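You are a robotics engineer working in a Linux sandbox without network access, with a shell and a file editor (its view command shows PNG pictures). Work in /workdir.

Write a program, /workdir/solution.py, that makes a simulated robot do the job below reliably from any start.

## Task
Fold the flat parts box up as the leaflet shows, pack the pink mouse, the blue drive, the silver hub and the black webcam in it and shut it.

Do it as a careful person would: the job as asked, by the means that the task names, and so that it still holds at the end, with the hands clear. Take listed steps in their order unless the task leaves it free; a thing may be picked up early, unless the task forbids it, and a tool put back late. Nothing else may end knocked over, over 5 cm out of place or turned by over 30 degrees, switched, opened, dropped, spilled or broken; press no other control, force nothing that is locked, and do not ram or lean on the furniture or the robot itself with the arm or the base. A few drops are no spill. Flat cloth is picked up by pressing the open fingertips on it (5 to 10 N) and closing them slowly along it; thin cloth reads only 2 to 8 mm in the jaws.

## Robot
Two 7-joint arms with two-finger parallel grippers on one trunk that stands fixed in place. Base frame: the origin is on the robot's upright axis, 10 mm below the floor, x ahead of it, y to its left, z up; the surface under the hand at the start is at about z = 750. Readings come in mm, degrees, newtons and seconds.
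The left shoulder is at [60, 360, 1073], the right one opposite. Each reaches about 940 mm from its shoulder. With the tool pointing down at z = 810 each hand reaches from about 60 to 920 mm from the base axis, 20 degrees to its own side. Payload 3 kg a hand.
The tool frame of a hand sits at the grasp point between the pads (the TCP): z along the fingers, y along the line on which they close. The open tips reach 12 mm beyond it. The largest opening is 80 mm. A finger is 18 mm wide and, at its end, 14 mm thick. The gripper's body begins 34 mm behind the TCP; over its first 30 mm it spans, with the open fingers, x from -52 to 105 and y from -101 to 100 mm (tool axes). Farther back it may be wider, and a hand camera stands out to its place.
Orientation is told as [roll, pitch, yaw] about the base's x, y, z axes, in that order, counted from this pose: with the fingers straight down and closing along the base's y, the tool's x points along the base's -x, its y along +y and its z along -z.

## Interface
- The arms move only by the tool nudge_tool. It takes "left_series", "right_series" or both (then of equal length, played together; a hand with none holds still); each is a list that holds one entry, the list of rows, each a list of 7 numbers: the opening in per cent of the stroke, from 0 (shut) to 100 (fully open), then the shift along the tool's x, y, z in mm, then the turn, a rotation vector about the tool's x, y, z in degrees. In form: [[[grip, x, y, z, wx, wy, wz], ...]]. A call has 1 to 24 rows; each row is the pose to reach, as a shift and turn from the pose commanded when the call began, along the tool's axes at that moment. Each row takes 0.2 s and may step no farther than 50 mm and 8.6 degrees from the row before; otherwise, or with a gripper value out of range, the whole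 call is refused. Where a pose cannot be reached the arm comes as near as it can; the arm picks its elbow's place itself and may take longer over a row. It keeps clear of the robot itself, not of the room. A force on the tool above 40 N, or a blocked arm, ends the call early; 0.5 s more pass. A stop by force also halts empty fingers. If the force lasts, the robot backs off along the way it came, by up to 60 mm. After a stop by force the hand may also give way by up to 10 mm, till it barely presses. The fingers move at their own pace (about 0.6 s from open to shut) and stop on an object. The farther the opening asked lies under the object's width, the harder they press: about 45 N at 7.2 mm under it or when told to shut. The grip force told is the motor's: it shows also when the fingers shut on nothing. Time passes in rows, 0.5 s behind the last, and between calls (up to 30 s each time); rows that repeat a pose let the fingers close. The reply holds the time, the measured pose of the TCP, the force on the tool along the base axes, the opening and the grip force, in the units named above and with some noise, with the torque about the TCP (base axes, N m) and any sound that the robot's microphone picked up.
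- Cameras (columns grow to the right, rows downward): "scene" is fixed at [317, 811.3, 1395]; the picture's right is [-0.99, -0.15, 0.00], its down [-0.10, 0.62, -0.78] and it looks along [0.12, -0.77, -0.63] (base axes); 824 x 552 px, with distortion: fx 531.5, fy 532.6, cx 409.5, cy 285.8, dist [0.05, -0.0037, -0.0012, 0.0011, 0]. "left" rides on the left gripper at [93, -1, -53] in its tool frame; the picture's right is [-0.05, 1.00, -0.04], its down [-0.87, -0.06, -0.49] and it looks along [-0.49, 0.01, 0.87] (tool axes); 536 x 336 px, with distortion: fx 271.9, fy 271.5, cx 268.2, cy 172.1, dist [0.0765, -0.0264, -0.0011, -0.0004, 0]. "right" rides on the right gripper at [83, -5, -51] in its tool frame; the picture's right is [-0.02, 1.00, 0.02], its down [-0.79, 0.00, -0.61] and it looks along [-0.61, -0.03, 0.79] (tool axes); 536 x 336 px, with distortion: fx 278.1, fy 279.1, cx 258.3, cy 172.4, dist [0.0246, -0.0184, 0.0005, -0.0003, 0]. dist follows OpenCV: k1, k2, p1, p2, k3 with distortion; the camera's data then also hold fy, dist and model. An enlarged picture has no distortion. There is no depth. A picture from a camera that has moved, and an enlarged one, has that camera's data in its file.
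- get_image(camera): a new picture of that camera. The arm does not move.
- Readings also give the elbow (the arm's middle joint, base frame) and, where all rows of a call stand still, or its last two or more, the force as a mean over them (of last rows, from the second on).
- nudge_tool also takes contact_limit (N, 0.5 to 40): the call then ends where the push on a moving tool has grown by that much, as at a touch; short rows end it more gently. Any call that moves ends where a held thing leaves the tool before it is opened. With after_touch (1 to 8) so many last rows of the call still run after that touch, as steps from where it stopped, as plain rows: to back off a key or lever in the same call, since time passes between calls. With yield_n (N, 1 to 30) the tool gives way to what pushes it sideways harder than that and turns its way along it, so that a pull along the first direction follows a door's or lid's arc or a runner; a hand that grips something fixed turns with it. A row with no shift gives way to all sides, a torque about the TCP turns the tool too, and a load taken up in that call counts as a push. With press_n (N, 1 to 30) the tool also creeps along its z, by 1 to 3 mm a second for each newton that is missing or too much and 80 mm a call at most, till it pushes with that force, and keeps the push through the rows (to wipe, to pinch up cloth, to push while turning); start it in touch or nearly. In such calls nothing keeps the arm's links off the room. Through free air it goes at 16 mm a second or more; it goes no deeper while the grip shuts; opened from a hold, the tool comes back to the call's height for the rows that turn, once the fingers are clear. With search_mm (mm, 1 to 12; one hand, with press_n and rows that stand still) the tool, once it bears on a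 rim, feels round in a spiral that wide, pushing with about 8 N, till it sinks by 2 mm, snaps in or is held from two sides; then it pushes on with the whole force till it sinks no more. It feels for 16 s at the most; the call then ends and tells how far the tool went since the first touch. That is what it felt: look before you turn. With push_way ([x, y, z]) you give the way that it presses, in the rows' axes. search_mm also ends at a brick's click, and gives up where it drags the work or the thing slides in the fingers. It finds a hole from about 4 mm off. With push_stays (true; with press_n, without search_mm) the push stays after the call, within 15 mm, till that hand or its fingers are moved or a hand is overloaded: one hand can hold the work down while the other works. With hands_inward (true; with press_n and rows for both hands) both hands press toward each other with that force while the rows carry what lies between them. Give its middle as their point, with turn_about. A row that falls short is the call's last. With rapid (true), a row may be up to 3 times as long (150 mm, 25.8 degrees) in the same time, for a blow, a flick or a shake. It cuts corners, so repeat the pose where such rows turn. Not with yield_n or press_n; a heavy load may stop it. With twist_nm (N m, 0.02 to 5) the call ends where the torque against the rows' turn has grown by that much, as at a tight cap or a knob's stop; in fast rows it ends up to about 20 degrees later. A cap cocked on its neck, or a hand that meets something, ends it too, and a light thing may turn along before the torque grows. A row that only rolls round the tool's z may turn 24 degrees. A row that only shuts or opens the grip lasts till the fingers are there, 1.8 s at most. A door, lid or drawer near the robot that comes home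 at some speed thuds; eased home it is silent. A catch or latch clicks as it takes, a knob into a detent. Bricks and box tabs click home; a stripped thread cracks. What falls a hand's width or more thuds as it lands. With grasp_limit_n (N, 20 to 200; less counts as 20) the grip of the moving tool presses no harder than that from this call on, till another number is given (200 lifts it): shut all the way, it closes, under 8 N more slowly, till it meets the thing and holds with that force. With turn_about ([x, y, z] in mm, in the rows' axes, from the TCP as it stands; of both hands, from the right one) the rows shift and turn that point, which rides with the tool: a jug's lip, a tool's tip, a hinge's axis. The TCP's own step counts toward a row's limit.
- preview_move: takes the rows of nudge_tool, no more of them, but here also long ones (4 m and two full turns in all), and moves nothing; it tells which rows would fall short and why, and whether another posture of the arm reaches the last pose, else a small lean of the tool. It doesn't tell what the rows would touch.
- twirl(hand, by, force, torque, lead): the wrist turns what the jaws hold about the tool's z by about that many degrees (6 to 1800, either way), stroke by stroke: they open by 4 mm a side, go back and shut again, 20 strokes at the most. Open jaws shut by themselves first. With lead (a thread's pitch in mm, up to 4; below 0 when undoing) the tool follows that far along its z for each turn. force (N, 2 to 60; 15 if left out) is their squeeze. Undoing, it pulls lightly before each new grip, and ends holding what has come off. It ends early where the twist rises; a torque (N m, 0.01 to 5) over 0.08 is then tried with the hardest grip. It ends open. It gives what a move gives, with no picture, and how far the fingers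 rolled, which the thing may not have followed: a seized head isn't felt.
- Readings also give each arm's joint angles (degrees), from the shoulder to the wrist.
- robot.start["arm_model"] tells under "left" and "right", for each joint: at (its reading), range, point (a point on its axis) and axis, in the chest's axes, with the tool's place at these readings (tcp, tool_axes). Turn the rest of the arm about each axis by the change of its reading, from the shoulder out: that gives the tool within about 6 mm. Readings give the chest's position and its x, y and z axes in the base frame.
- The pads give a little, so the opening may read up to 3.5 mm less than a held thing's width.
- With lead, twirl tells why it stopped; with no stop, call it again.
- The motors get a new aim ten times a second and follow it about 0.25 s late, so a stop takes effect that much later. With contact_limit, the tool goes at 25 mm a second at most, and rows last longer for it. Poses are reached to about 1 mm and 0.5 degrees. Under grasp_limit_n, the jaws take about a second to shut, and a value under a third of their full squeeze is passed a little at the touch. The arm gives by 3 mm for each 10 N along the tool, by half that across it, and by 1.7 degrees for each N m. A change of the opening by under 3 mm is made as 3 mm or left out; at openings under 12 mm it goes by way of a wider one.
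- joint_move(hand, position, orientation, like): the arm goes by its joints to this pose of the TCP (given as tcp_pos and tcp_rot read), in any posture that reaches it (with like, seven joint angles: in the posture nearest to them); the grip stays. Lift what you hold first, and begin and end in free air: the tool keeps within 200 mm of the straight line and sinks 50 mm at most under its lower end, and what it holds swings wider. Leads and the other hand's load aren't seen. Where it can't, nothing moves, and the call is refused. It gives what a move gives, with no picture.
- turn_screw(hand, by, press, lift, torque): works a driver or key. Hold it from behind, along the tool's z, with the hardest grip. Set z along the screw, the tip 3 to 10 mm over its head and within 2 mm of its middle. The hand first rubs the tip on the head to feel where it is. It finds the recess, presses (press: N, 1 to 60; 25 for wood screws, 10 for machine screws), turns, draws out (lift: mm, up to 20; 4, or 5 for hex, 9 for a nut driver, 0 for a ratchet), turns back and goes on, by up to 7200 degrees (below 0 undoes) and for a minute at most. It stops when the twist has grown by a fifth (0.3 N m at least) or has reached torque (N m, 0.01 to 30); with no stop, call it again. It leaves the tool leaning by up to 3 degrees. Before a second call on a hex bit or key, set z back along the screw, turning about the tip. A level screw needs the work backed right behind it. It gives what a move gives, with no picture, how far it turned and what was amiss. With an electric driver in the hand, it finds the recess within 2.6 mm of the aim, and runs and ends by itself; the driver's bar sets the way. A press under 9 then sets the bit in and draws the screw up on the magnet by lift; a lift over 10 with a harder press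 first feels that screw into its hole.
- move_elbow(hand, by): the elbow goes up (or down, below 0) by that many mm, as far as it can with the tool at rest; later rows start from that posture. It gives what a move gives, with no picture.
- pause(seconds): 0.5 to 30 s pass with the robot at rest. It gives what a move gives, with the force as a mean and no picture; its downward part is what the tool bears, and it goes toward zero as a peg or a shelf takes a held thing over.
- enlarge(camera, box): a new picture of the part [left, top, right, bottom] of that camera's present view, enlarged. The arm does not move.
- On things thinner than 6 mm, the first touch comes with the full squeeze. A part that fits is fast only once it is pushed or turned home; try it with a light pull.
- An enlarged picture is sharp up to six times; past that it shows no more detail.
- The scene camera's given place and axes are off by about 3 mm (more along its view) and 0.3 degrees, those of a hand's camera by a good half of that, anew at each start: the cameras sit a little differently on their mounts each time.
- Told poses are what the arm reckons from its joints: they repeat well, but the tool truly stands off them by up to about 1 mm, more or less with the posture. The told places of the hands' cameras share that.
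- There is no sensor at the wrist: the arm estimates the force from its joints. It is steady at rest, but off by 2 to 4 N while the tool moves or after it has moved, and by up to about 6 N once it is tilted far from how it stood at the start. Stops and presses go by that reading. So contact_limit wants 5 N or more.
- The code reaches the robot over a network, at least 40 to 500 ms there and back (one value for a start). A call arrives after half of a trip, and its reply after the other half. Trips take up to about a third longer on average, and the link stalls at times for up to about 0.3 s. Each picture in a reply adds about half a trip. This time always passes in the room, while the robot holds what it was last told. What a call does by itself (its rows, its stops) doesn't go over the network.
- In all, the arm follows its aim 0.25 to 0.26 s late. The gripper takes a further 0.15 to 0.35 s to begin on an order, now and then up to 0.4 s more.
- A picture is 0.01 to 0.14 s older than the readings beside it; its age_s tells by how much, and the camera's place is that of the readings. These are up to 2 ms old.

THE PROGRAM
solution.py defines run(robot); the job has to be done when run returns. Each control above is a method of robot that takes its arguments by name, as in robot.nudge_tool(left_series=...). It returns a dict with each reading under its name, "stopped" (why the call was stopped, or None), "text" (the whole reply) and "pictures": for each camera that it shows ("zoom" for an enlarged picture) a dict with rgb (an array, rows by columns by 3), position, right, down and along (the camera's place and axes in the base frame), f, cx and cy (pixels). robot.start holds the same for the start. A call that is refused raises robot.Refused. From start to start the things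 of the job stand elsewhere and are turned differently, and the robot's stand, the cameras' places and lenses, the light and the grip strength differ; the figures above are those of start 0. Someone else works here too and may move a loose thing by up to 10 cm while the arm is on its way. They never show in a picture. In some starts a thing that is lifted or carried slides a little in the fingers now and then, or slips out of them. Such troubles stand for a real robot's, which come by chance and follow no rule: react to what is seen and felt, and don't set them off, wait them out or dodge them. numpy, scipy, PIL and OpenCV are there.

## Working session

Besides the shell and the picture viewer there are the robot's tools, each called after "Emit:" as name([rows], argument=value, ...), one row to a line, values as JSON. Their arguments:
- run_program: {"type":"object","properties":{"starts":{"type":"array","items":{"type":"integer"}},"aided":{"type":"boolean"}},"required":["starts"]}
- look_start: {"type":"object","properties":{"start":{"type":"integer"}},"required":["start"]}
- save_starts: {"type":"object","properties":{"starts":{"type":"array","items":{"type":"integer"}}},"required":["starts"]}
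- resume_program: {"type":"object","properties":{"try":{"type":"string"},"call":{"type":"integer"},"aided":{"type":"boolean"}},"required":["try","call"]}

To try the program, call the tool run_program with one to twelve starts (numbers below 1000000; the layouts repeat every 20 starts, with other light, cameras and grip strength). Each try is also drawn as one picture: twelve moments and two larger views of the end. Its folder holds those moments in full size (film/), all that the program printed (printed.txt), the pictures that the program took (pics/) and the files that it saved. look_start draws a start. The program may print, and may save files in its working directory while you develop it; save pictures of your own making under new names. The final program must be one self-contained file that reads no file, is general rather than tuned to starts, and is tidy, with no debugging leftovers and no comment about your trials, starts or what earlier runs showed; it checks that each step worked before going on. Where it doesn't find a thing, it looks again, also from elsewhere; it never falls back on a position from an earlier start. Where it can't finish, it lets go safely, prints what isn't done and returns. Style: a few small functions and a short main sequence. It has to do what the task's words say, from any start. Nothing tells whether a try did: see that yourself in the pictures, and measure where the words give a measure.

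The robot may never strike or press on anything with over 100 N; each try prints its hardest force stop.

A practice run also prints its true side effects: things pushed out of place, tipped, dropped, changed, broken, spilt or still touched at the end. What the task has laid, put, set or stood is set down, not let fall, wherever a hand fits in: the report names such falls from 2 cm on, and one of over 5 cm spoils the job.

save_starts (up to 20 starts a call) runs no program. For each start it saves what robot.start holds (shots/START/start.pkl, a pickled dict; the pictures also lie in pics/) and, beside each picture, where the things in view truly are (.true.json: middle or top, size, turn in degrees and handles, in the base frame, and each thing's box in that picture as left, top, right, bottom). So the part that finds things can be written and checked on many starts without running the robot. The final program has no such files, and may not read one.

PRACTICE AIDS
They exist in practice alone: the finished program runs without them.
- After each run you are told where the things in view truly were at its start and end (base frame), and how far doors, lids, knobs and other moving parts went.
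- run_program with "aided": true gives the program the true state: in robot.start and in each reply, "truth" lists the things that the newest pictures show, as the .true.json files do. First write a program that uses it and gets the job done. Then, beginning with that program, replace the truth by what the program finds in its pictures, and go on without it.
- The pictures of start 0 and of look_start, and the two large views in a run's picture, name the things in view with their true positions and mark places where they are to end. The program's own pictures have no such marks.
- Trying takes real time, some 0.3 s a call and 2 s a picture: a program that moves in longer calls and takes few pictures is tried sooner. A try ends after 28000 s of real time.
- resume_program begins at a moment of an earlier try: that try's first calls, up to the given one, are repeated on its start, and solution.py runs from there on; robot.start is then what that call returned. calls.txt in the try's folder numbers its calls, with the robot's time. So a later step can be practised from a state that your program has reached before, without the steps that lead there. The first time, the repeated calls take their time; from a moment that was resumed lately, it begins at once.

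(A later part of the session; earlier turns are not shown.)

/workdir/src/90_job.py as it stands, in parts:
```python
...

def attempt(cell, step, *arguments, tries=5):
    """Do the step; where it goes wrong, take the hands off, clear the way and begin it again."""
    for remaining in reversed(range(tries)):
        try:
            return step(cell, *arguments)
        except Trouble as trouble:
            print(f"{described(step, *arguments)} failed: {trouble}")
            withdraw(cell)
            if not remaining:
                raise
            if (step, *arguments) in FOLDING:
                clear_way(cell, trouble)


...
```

```bash
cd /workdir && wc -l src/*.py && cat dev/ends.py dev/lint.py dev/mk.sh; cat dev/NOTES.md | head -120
```

```text
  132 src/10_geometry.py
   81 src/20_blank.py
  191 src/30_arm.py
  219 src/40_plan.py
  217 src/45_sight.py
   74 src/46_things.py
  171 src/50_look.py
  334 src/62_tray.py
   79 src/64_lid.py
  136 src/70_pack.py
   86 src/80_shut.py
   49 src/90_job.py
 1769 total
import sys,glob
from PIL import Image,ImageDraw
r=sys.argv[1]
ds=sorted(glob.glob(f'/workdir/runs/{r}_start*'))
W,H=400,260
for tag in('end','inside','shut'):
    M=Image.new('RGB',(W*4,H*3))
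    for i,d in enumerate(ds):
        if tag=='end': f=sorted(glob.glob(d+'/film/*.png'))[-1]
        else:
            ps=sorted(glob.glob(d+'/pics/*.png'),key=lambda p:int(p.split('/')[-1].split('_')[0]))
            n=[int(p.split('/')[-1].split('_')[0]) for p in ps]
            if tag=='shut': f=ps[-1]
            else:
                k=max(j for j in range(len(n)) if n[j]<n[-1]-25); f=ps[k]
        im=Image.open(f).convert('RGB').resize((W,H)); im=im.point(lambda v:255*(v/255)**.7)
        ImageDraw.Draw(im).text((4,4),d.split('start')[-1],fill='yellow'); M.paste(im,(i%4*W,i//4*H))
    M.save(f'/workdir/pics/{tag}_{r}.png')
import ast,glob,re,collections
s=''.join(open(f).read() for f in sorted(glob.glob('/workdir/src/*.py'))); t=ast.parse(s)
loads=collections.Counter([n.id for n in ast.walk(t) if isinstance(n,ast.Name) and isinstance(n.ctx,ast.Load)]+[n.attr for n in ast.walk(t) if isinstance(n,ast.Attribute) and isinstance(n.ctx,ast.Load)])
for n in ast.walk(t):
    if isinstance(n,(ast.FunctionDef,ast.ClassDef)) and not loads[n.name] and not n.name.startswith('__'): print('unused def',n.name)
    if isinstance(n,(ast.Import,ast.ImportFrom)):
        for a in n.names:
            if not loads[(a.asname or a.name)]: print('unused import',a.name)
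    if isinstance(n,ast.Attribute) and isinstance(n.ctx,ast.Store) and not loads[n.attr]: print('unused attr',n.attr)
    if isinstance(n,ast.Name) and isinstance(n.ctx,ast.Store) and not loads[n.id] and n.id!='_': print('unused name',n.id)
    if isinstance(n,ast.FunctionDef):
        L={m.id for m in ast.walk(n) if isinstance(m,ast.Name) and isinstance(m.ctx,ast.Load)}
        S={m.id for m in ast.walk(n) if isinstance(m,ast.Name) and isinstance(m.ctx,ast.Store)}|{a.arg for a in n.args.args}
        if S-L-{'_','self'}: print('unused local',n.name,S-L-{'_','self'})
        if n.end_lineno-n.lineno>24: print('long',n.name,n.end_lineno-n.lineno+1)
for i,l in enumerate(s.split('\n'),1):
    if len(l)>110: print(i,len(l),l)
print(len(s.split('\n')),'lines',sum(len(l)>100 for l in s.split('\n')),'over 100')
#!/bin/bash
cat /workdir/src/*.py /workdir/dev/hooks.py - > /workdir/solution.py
```

```bash
cd /workdir && sed -i 's/def attempt(cell, step, \*arguments, tries=5):/def attempt(cell, step, *arguments, tries=7):/' src/90_job.py && python dev/lint.py && cp -r src old/src_143 && cat src/*.py > solution.py && cat src/10_geometry.py src/20_blank.py src/30_arm.py
```

```text
long work_places 26
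unused def run
1770 lines 60 over 100
"""Fold the flat parts box, pack the four things in it and shut it.

Lengths are in mm and angles in degrees. The box frame has its origin on the table under the
middle of the box's floor, y toward the lid and z up.
"""
import re
from collections import namedtuple
from contextlib import suppress
from functools import cached_property
from itertools import cycle, islice, product, tee

import cv2
import numpy as np
from scipy import ndimage
from scipy.optimize import least_squares
from scipy.spatial.distance import cdist
from scipy.spatial.transform import Rotation


class Trouble(Exception):
    """A step did not work out."""


# ---------------------------------------------------------------- geometry

def vec(*values):
    return np.array(values, float)


X, Y, UP = np.eye(3)
TOOL_DOWN = np.diag([-1.0, 1.0, -1.0])
TIP, FINGER, OPEN = 12.0, 13.0, 80.0  # tips beyond the TCP, their thickness, widest opening
Pose = namedtuple("Pose", "p R gap")


def turn(axis, angle):
    return Rotation.from_rotvec(np.multiply.outer(angle, axis), degrees=True).as_matrix()


def heading(angle):
    return vec(np.cos(np.radians(angle)), np.sin(np.radians(angle)), 0)


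def azimuth(v):
    return np.degrees(np.arctan2(v[..., 1], v[..., 0]))


def half_turns_off(angle):
    """The angle, brought between -90 and 90 by half turns."""
    return (angle + 90) % 180 - 90


def norm(v):
    return np.linalg.norm(v, axis=-1)


def along(corners, spacing):
    """Points along the line through the corners."""
    corners = np.asarray(corners, float)
    return np.vstack([np.linspace(a, b, int(norm(b - a) / spacing) + 2)
                      for a, b in zip(corners, corners[1:])])


def square_grid(reach, spacing):
    steps = np.arange(-reach, reach + spacing / 2, spacing)
    return np.dstack(np.meshgrid(steps, steps, 0))


def box_distance(points, low, high):
    """Signed distance of points from an axis-aligned box."""
    out = np.maximum(np.subtract(low, points), np.subtract(points, high))
    return norm(np.maximum(out, 0)) + np.minimum(out.max(-1), 0)


def tool(camera, lean=0, toward=0):
    """Tool axes: fingers down, camera toward one azimuth, wrist leaning toward another."""
    return turn(heading(toward + 90), lean) @ turn(UP, camera - 180) @ TOOL_DOWN


def tips(point, R, gap, side=None):
    """The pose with the middle of the fingertips at the point or, given a side (an azimuth),
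    the gripping edge of the fingertip on that side."""
    y = 0 if side is None else gap / 2 * np.sign(R[:, 1] @ heading(side))
    return Pose(point - R @ vec(0, y, TIP), R, gap)


def finger_back(point, R, gap, side):
    """The pose with the outer edge of the fingertip on that side at the point."""
    return tips(point, R, gap + 2 * FINGER, side)._replace(gap=gap)


def tip_of(pose):
    return pose.p + TIP * pose.R[:, 2]


def shifted(pose, by):
    return pose._replace(p=pose.p + by)


def swung(pivot, axis, angle):
    """The frame that is turned about the line through the pivot."""
    R = turn(axis, angle)
    return Frame(pivot - R @ pivot, R=R)


class Frame:
    """A place with its axes."""

    def __init__(self, origin, yaw=0.0, R=None):
        self.origin, self.R = np.array(origin, float), turn(UP, yaw) if R is None else R
        self.yaw = azimuth(self.R[:, 0])

    def to_base(self, points):
        return np.asarray(points, float) @ self.R.T + self.origin

    def to_local(self, points):
        return (np.asarray(points, float) - self.origin) @ self.R

    def place(self, pose):
        return Pose(self.to_base(pose.p), self.R @ pose.R, pose.gap)

    def relative(self, pose):
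        return Pose(self.to_local(pose.p), self.R.T @ pose.R, pose.gap)

    def moved(self, x, y, yaw, z=0.0):
        return Frame(self.origin + (x, y, z), self.yaw + yaw)

    def distance(self, other, radius):
        """How far a point that far from the origin lies from its place in the other frame."""
        return norm(other.origin - self.origin) + radius * norm(other.R[:, 0] - self.R[:, 0])


# ---------------------------------------------------------------- the blank

CARD, WALL = 3.0, 45.0  # its thickness, and the height of the box's walls
Panel = namedtuple("Panel", "parent outward hinge outline")


def mirrored(half):
    return half + [(-x, y) for x, y in reversed(half)]


def cut_blank():
    """The panels as they lie flat: parent, azimuth away from it, place of the crease, outline."""
    panels = {
        "floor": Panel(None, 0, 0, mirrored([(101.5, -81.5), (101.5, 81.5)])),
        "front wall": Panel("floor", -90, 81.5, mirrored([(102.5, -126.5), (102.5, -81.5)])),
        "wall top": Panel("front wall", -90, 126.5, mirrored([(98.5, -133.3), (98.5, -126.5)])),
        "inner wall": Panel("wall top", -90, 133.3, mirrored([(95.5, -175.3), (98.5, -133.3)])),
        "back wall": Panel("floor", 90, 81.5, mirrored([(101, 81.5), (101, 126.5)])),
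        "lid": Panel("back wall", 90, 126.5, mirrored([(97.2, 126.5), (97.2, 279.3)])),
        "flap": Panel("lid", 90, 279.3, mirrored([(91.5, 279.3), (80, 315.5)])),
    }
    for side, sign, outward in (("right", 1, 0), ("left", -1, 180)):
        for name, parent, way, hinge, outline in (
            ("side", "floor", outward, 101.5,
             [(101.5, -78.3), (146.5, -78.3), (146.5, 78.3), (101.5, 78.3)]),
            ("back ear", f"{side} side", 90, 78.3,
             [(104, 78.3), (144.5, 78.3), (144.5, 110), (134.5, 130), (104, 130)]),
            ("front ear", f"{side} side", -90, 78.3,
             [(104, -136.5), (134, -136.5), (144, -116), (144, -78.3), (104, -78.3)]),
            ("wing", "lid", outward, 97.2,
             [(97.2, 131.5), (106, 134), (118, 146), (133.2, 172), (133.2, 258), (97.2, 272)]),
        ):
            panels[f"{side} {name}"] = Panel(parent, way, hinge,
                                             [(sign * x, y) for x, y in outline][::sign])
    return panels


PANELS = cut_blank()
COVER = ("back wall", "lid", "left wing", "right wing", "flap")  # still free once the tray is locked


def panel_frame(name, angles):
    """The frame that takes the flat panel to its place at these crease angles."""
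    frame = Frame((0, 0, 0))
    while (panel := PANELS[name]).parent:
        pivot = heading(panel.outward) * panel.hinge + UP * CARD / 2
        fold = swung(pivot, heading(panel.outward - 90), angles.get(name, 0))
        frame, name = Frame(fold.to_base(frame.origin), R=fold.R @ frame.R), panel.parent
    return frame


def folded(name, angles, points=None):
    """Where points of a panel (its outline if none are given) are at these crease angles."""
    if points is None:
        points = [(*corner, CARD / 2) for corner in PANELS[name].outline]
    return panel_frame(name, angles).to_base(points)


def sprung(angle):
    """About where a crease comes to rest after it was bent to that angle."""
    return 0.59 * (angle - 12)


def edges(angles, spacing=12):
    """Points along the edges of all panels."""
    outlines = [folded(name, angles) for name in PANELS]
    return np.vstack([along([*corners, corners[0]], spacing) for corners in outlines])


def standing_edges(angles):
    points = edges(angles)
    return points[points[:, 2] > 2 * CARD]


def faces(angles):
    """The outlines of both faces of all panels."""
    both = [folded(name, angles, [(*corner, z) for z in (0, CARD) for corner in panel.outline])
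            for name, panel in PANELS.items()]
    return [face for corners in both for face in np.split(corners, 2)]


# ---------------------------------------------------------------- the arms

HAND_BOXES = [((-22, -101, -60), (22, 101, -34)), ((-32, -101, -140), (32, 101, -60)),
              ((-52, -40, -80), (-20, 40, -40)), ((20, -12, -95), (80, 12, -55))]
FULL_GRIP = 200
FINGER_BOXES = [((-9, 0, -7), (9, FINGER, TIP)), ((-10, 4, -16), (10, 20, -7)),
                ((-11, 8, -34), (11, 26, -16))]


class Arm:
    """One arm: a model of its links, and the calls that move it. Poses are in the box frame."""

    def __init__(self, cell, name):
        start = cell.robot.start
        self.cell, self.robot, self.name = cell, cell.robot, name
        self.model = {key: np.array(value) for key, value in start["arm_model"][name].items()}
        self.chest = vec(*start["chest position"])
        self.shoulder = self.chest + self.model["point"][0]
        self.sign = self.model["axis"][0][2]
        self.commanded = hand = cell.box.place(self.measured())
        self.camera = (start["pictures"][name]["position"] - hand.p) @ hand.R
        self.mount = np.zeros(7)  # the camera's error: shift, turn, and pixels lost at an edge
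        self.white = None         # the table's colour in that camera

    @property
    def aim(self):
        return self.cell.box.relative(self.commanded)

    @aim.setter
    def aim(self, pose):
        self.commanded = self.cell.box.place(pose)

    def read(self, key):
        return np.array(self.cell.reply[f"{self.name}_{key}"], float)

    def measured(self):
        R = Rotation.from_euler("xyz", self.read("tcp_rot"), degrees=True).as_matrix() @ TOOL_DOWN
        return self.cell.box.relative(Pose(self.read("tcp_pos"), R, float(self.read("finger_gap"))))

    def force(self):
        return self.read("contact_force") @ self.cell.box.R

    def joints(self):
        return self.read("joint angles")

    def links(self, q):
        """Joint points, joint axes, tool place and tool axes for rows of joint angles."""
        R, shift, points, axes = np.tile(np.eye(3), (len(q), 1, 1)), self.chest, [], []
        model = self.model
        for axis, point, angle in zip(model["axis"], model["point"], (q - model["at"]).T):
            points.append(R @ point + shift)
            axes.append(R @ axis)
            R = R @ turn(axis, angle)
            shift = points[-1] - R @ point
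        return np.array(points), np.array(axes), R @ model["tcp"] + shift, R @ model["tool_axes"].T

    def solve(self, poses, swivel=0.0):
        """Joint angles for the poses, and the degrees to spare before a joint's limit."""
        p, R, _ = map(np.array, zip(*map(self.cell.box.place, poses)))
        q = np.tile(vec(0, 15, 0, 120, 0, 50, 0), (len(p), 1))
        bearing = azimuth(p - 200 * R[:, :, 2] - self.shoulder)
        q[:, 0], q[:, 2] = self.sign * bearing - 0.8 * swivel, swivel
        q[:, 6] = self.sign * (bearing - azimuth(R[:, :, 0]) + 180)
        liked = q.copy()
        for pull in [0.6] * 9 + [0] * 3:
            points, axes, at, now = self.links(q)
            error = np.hstack([(p - at) / 300, np.cross(now, R, axis=1).sum(2) / 2])[..., None]
            J = np.dstack([np.cross(axes, at - points) / 300, axes]).transpose(1, 2, 0)
            Jt = J.transpose(0, 2, 1)
            step = np.radians((liked - q) * (0, 0, pull, 0, pull, 0, 0))[..., None]
            step = (step + Jt @ np.linalg.solve(J @ Jt + 1e-4 * np.eye(6), error - J @ step))[..., 0]
            q += np.degrees(step / np.maximum(1, 2 * np.abs(step).max(1, keepdims=True)))
        q[:, 6] = (q[:, 6] + 225) % 360 - 225
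        low, high = self.model["range"].T
        low = np.maximum(low, (-180, -180, -180, 35, -180, -180, -360))  # the elbow stays bent
        spare = np.minimum(q - low, high - q).min(1)
        return q, np.where(norm(error[..., 0]) < 0.003, spare, -90)

    def balls(self, q):
        """The arm as balls (centres, radii): first its foot, last its hand."""
        (_, shoulder, _, elbow, wrist, _, flange), axes, p, R = self.links(np.atleast_2d(q))
        x, y, z = R.transpose(2, 0, 1)
        upper, fore, inward = self.sign * axes[[2, 4, 5]]
        balls = [(shoulder - UP * d, r) for d, r in ((290, 90), (200, 68), (120, 64))]
        balls += [(shoulder + axes[1] * d, 62) for d in (-60, 60)]
        balls += [(shoulder + upper * d, 60) for d in (130, 235)]
        balls += [(elbow + axes[3] * d, 58) for d in (-55, 55)]
        balls += [(wrist - fore * d + inward * s, r) for d, s, r in (
            (295, 0, 58), (220, 0, 58), (175, 45, 45), (130, 72, 35), (90, 82, 35), (50, 88, 36),
            (0, 82, 50), (0, 35, 50), (0, -5, 50))]
        balls += [(flange - z * d, 48) for d in (145, 107, 71, 35)]
        balls += [(p - z * d + y * s, r) for d, r in ((120, 30), (88, 34), (58, 27))
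                  for s in (-77, -38, 0, 38, 77)]
        balls += [(p - z * 62 - x * 28 + y * s, 27) for s in (-25, 25)]
        balls += [(p - z * 140 - y * 62 * self.sign, 28), (p + R @ (self.camera - (3, 0, 8)), 26)]
        return np.stack([ball[0] for ball in balls], 1), vec(*[ball[1] for ball in balls])

    def clearance(self, pose, q, card, things):
        """How far the hand and the forearm stay from points on the card and on things,
        and the fingers from the latter."""
        points = np.vstack([card, things, UP * 1e4])
        local = (points - pose.p) @ pose.R
        boxes = HAND_BOXES + [(self.camera - (22, 18, 26), self.camera + (15, 18, 10))]
        gaps = [box_distance(local, *box).min() for box in boxes]
        local[:, 1] = np.abs(local[:, 1]) - pose.gap / 2
        gaps += [box_distance(local[len(card):], *box).min() for box in FINGER_BOXES]
        centres, radii = self.balls(q)
        return min(*gaps, (cdist(self.cell.box.to_base(points), centres[0]) - radii)[:, :22].min())

    def call(self, control, **arguments):
        """Call one of the robot's controls and keep its reply."""
        try:
            self.cell.reply = control(**arguments)
        except self.robot.Refused as refusal:
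            raise Trouble(f"the {self.name} arm refuses: {refusal}") from None
        self.cell.clicks += self.cell.reply["text"].count("click")

    def jump(self, pose, q, halvings=2):
        """Go to the pose by the joints; where the robot finds no way, half the way at a time."""
        p, R, _ = self.cell.box.place(pose)
        angles = Rotation.from_matrix(R @ TOOL_DOWN).as_euler("xyz", degrees=True)
        try:
            self.call(self.robot.joint_move, hand=self.name, position=p.tolist(),
                      orientation=angles.tolist(), like=q.tolist())
        except Trouble:
            if not halvings:
                raise
            halfway = (self.joints() + q) / 2
            _, _, (p,), (R,) = self.links(halfway[None])
            self.jump(self.cell.box.relative(Pose(p, R, 0)), halfway, halvings - 1)
            self.jump(pose, q, halvings - 1)
        self.aim = pose._replace(gap=self.aim.gap)
        self.check()

    def move(self, *poses, step=30, settle=0, loaded=False, **options):
        """Go through the poses in straight lines, at most step mm a row. Card that gives way in
        the fingers stops the robot as a lost load does; if it is still there, the move goes on."""
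        path = [self.aim]
        for pose in poses:
            last = path[-1]
            swing = Rotation.from_matrix(last.R.T @ pose.R).as_rotvec(degrees=True)
            count = int(max(norm(pose.p - last.p) / step, norm(swing) / 6)) + 1
            path += [Pose(last.p + (pose.p - last.p) * t, last.R @ turn(swing, t), pose.gap)
                     for t in np.arange(1, count + 1) / count]
        path = path[1:] + path[-1:] * settle
        while path:
            part, path, (p, R, _) = path[:24], path[24:], self.aim
            rows = vec(*[(np.clip(100 * pose.gap / OPEN, 0, 100), *(pose.p - p) @ R,
                          *Rotation.from_matrix(R.T @ pose.R).as_rotvec(degrees=True)) for pose in part])
            self.call(self.robot.nudge_tool, **{f"{self.name}_series": [rows.tolist()]}, **options)
            self.aim = part[-1]
            gave_way = re.search(r"row (\d+).*left the tool", self.cell.reply["stopped"] or "")
            if gave_way and not loaded and self.measured().gap > 1:
                self.sync()
                path = part[int(gave_way[1]) - 1:] + path
            else:
                self.check()

    def check(self):
        reply = self.cell.reply
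        if reply["stopped"] or "out of reach" in reply["text"]:
            self.sync()
            raise Trouble(f"the {self.name} arm {reply['stopped'] or 'does not reach'}")

    def sync(self):
        """Take the measured pose as the commanded one; right after a stop and in free air."""
        self.aim = self.measured()._replace(gap=self.aim.gap)

    def grip(self, gap, **options):
        self.move(self.aim._replace(gap=gap), settle=1, **options)

    def lower(self, height, step):
        """Lower the fingertips to that height, or till something is felt."""
        with suppress(Trouble):
            self.move(shifted(self.aim, UP * (height - tip_of(self.aim)[2])), step=step, contact_limit=7)

    def press(self, way, force, *poses, **options):
        """Push that way with that force while going through the poses."""
        self.move(*poses, press_n=force, push_way=(way @ self.aim.R).tolist(), **options)

    def drag(self, shift):
        """Press on what lies under the fingertips and slide it by that shift."""
        self.press(-UP, 10, settle=6)
        self.press(-UP, 10, shifted(self.aim, shift), step=3)

    def back_off(self, *shifts, step=20):
        """Leave a contact by these shifts, one after the other."""
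        self.move(*[shifted(self.aim, by) for by in np.cumsum(shifts, 0)], step=step)
        self.sync()
```

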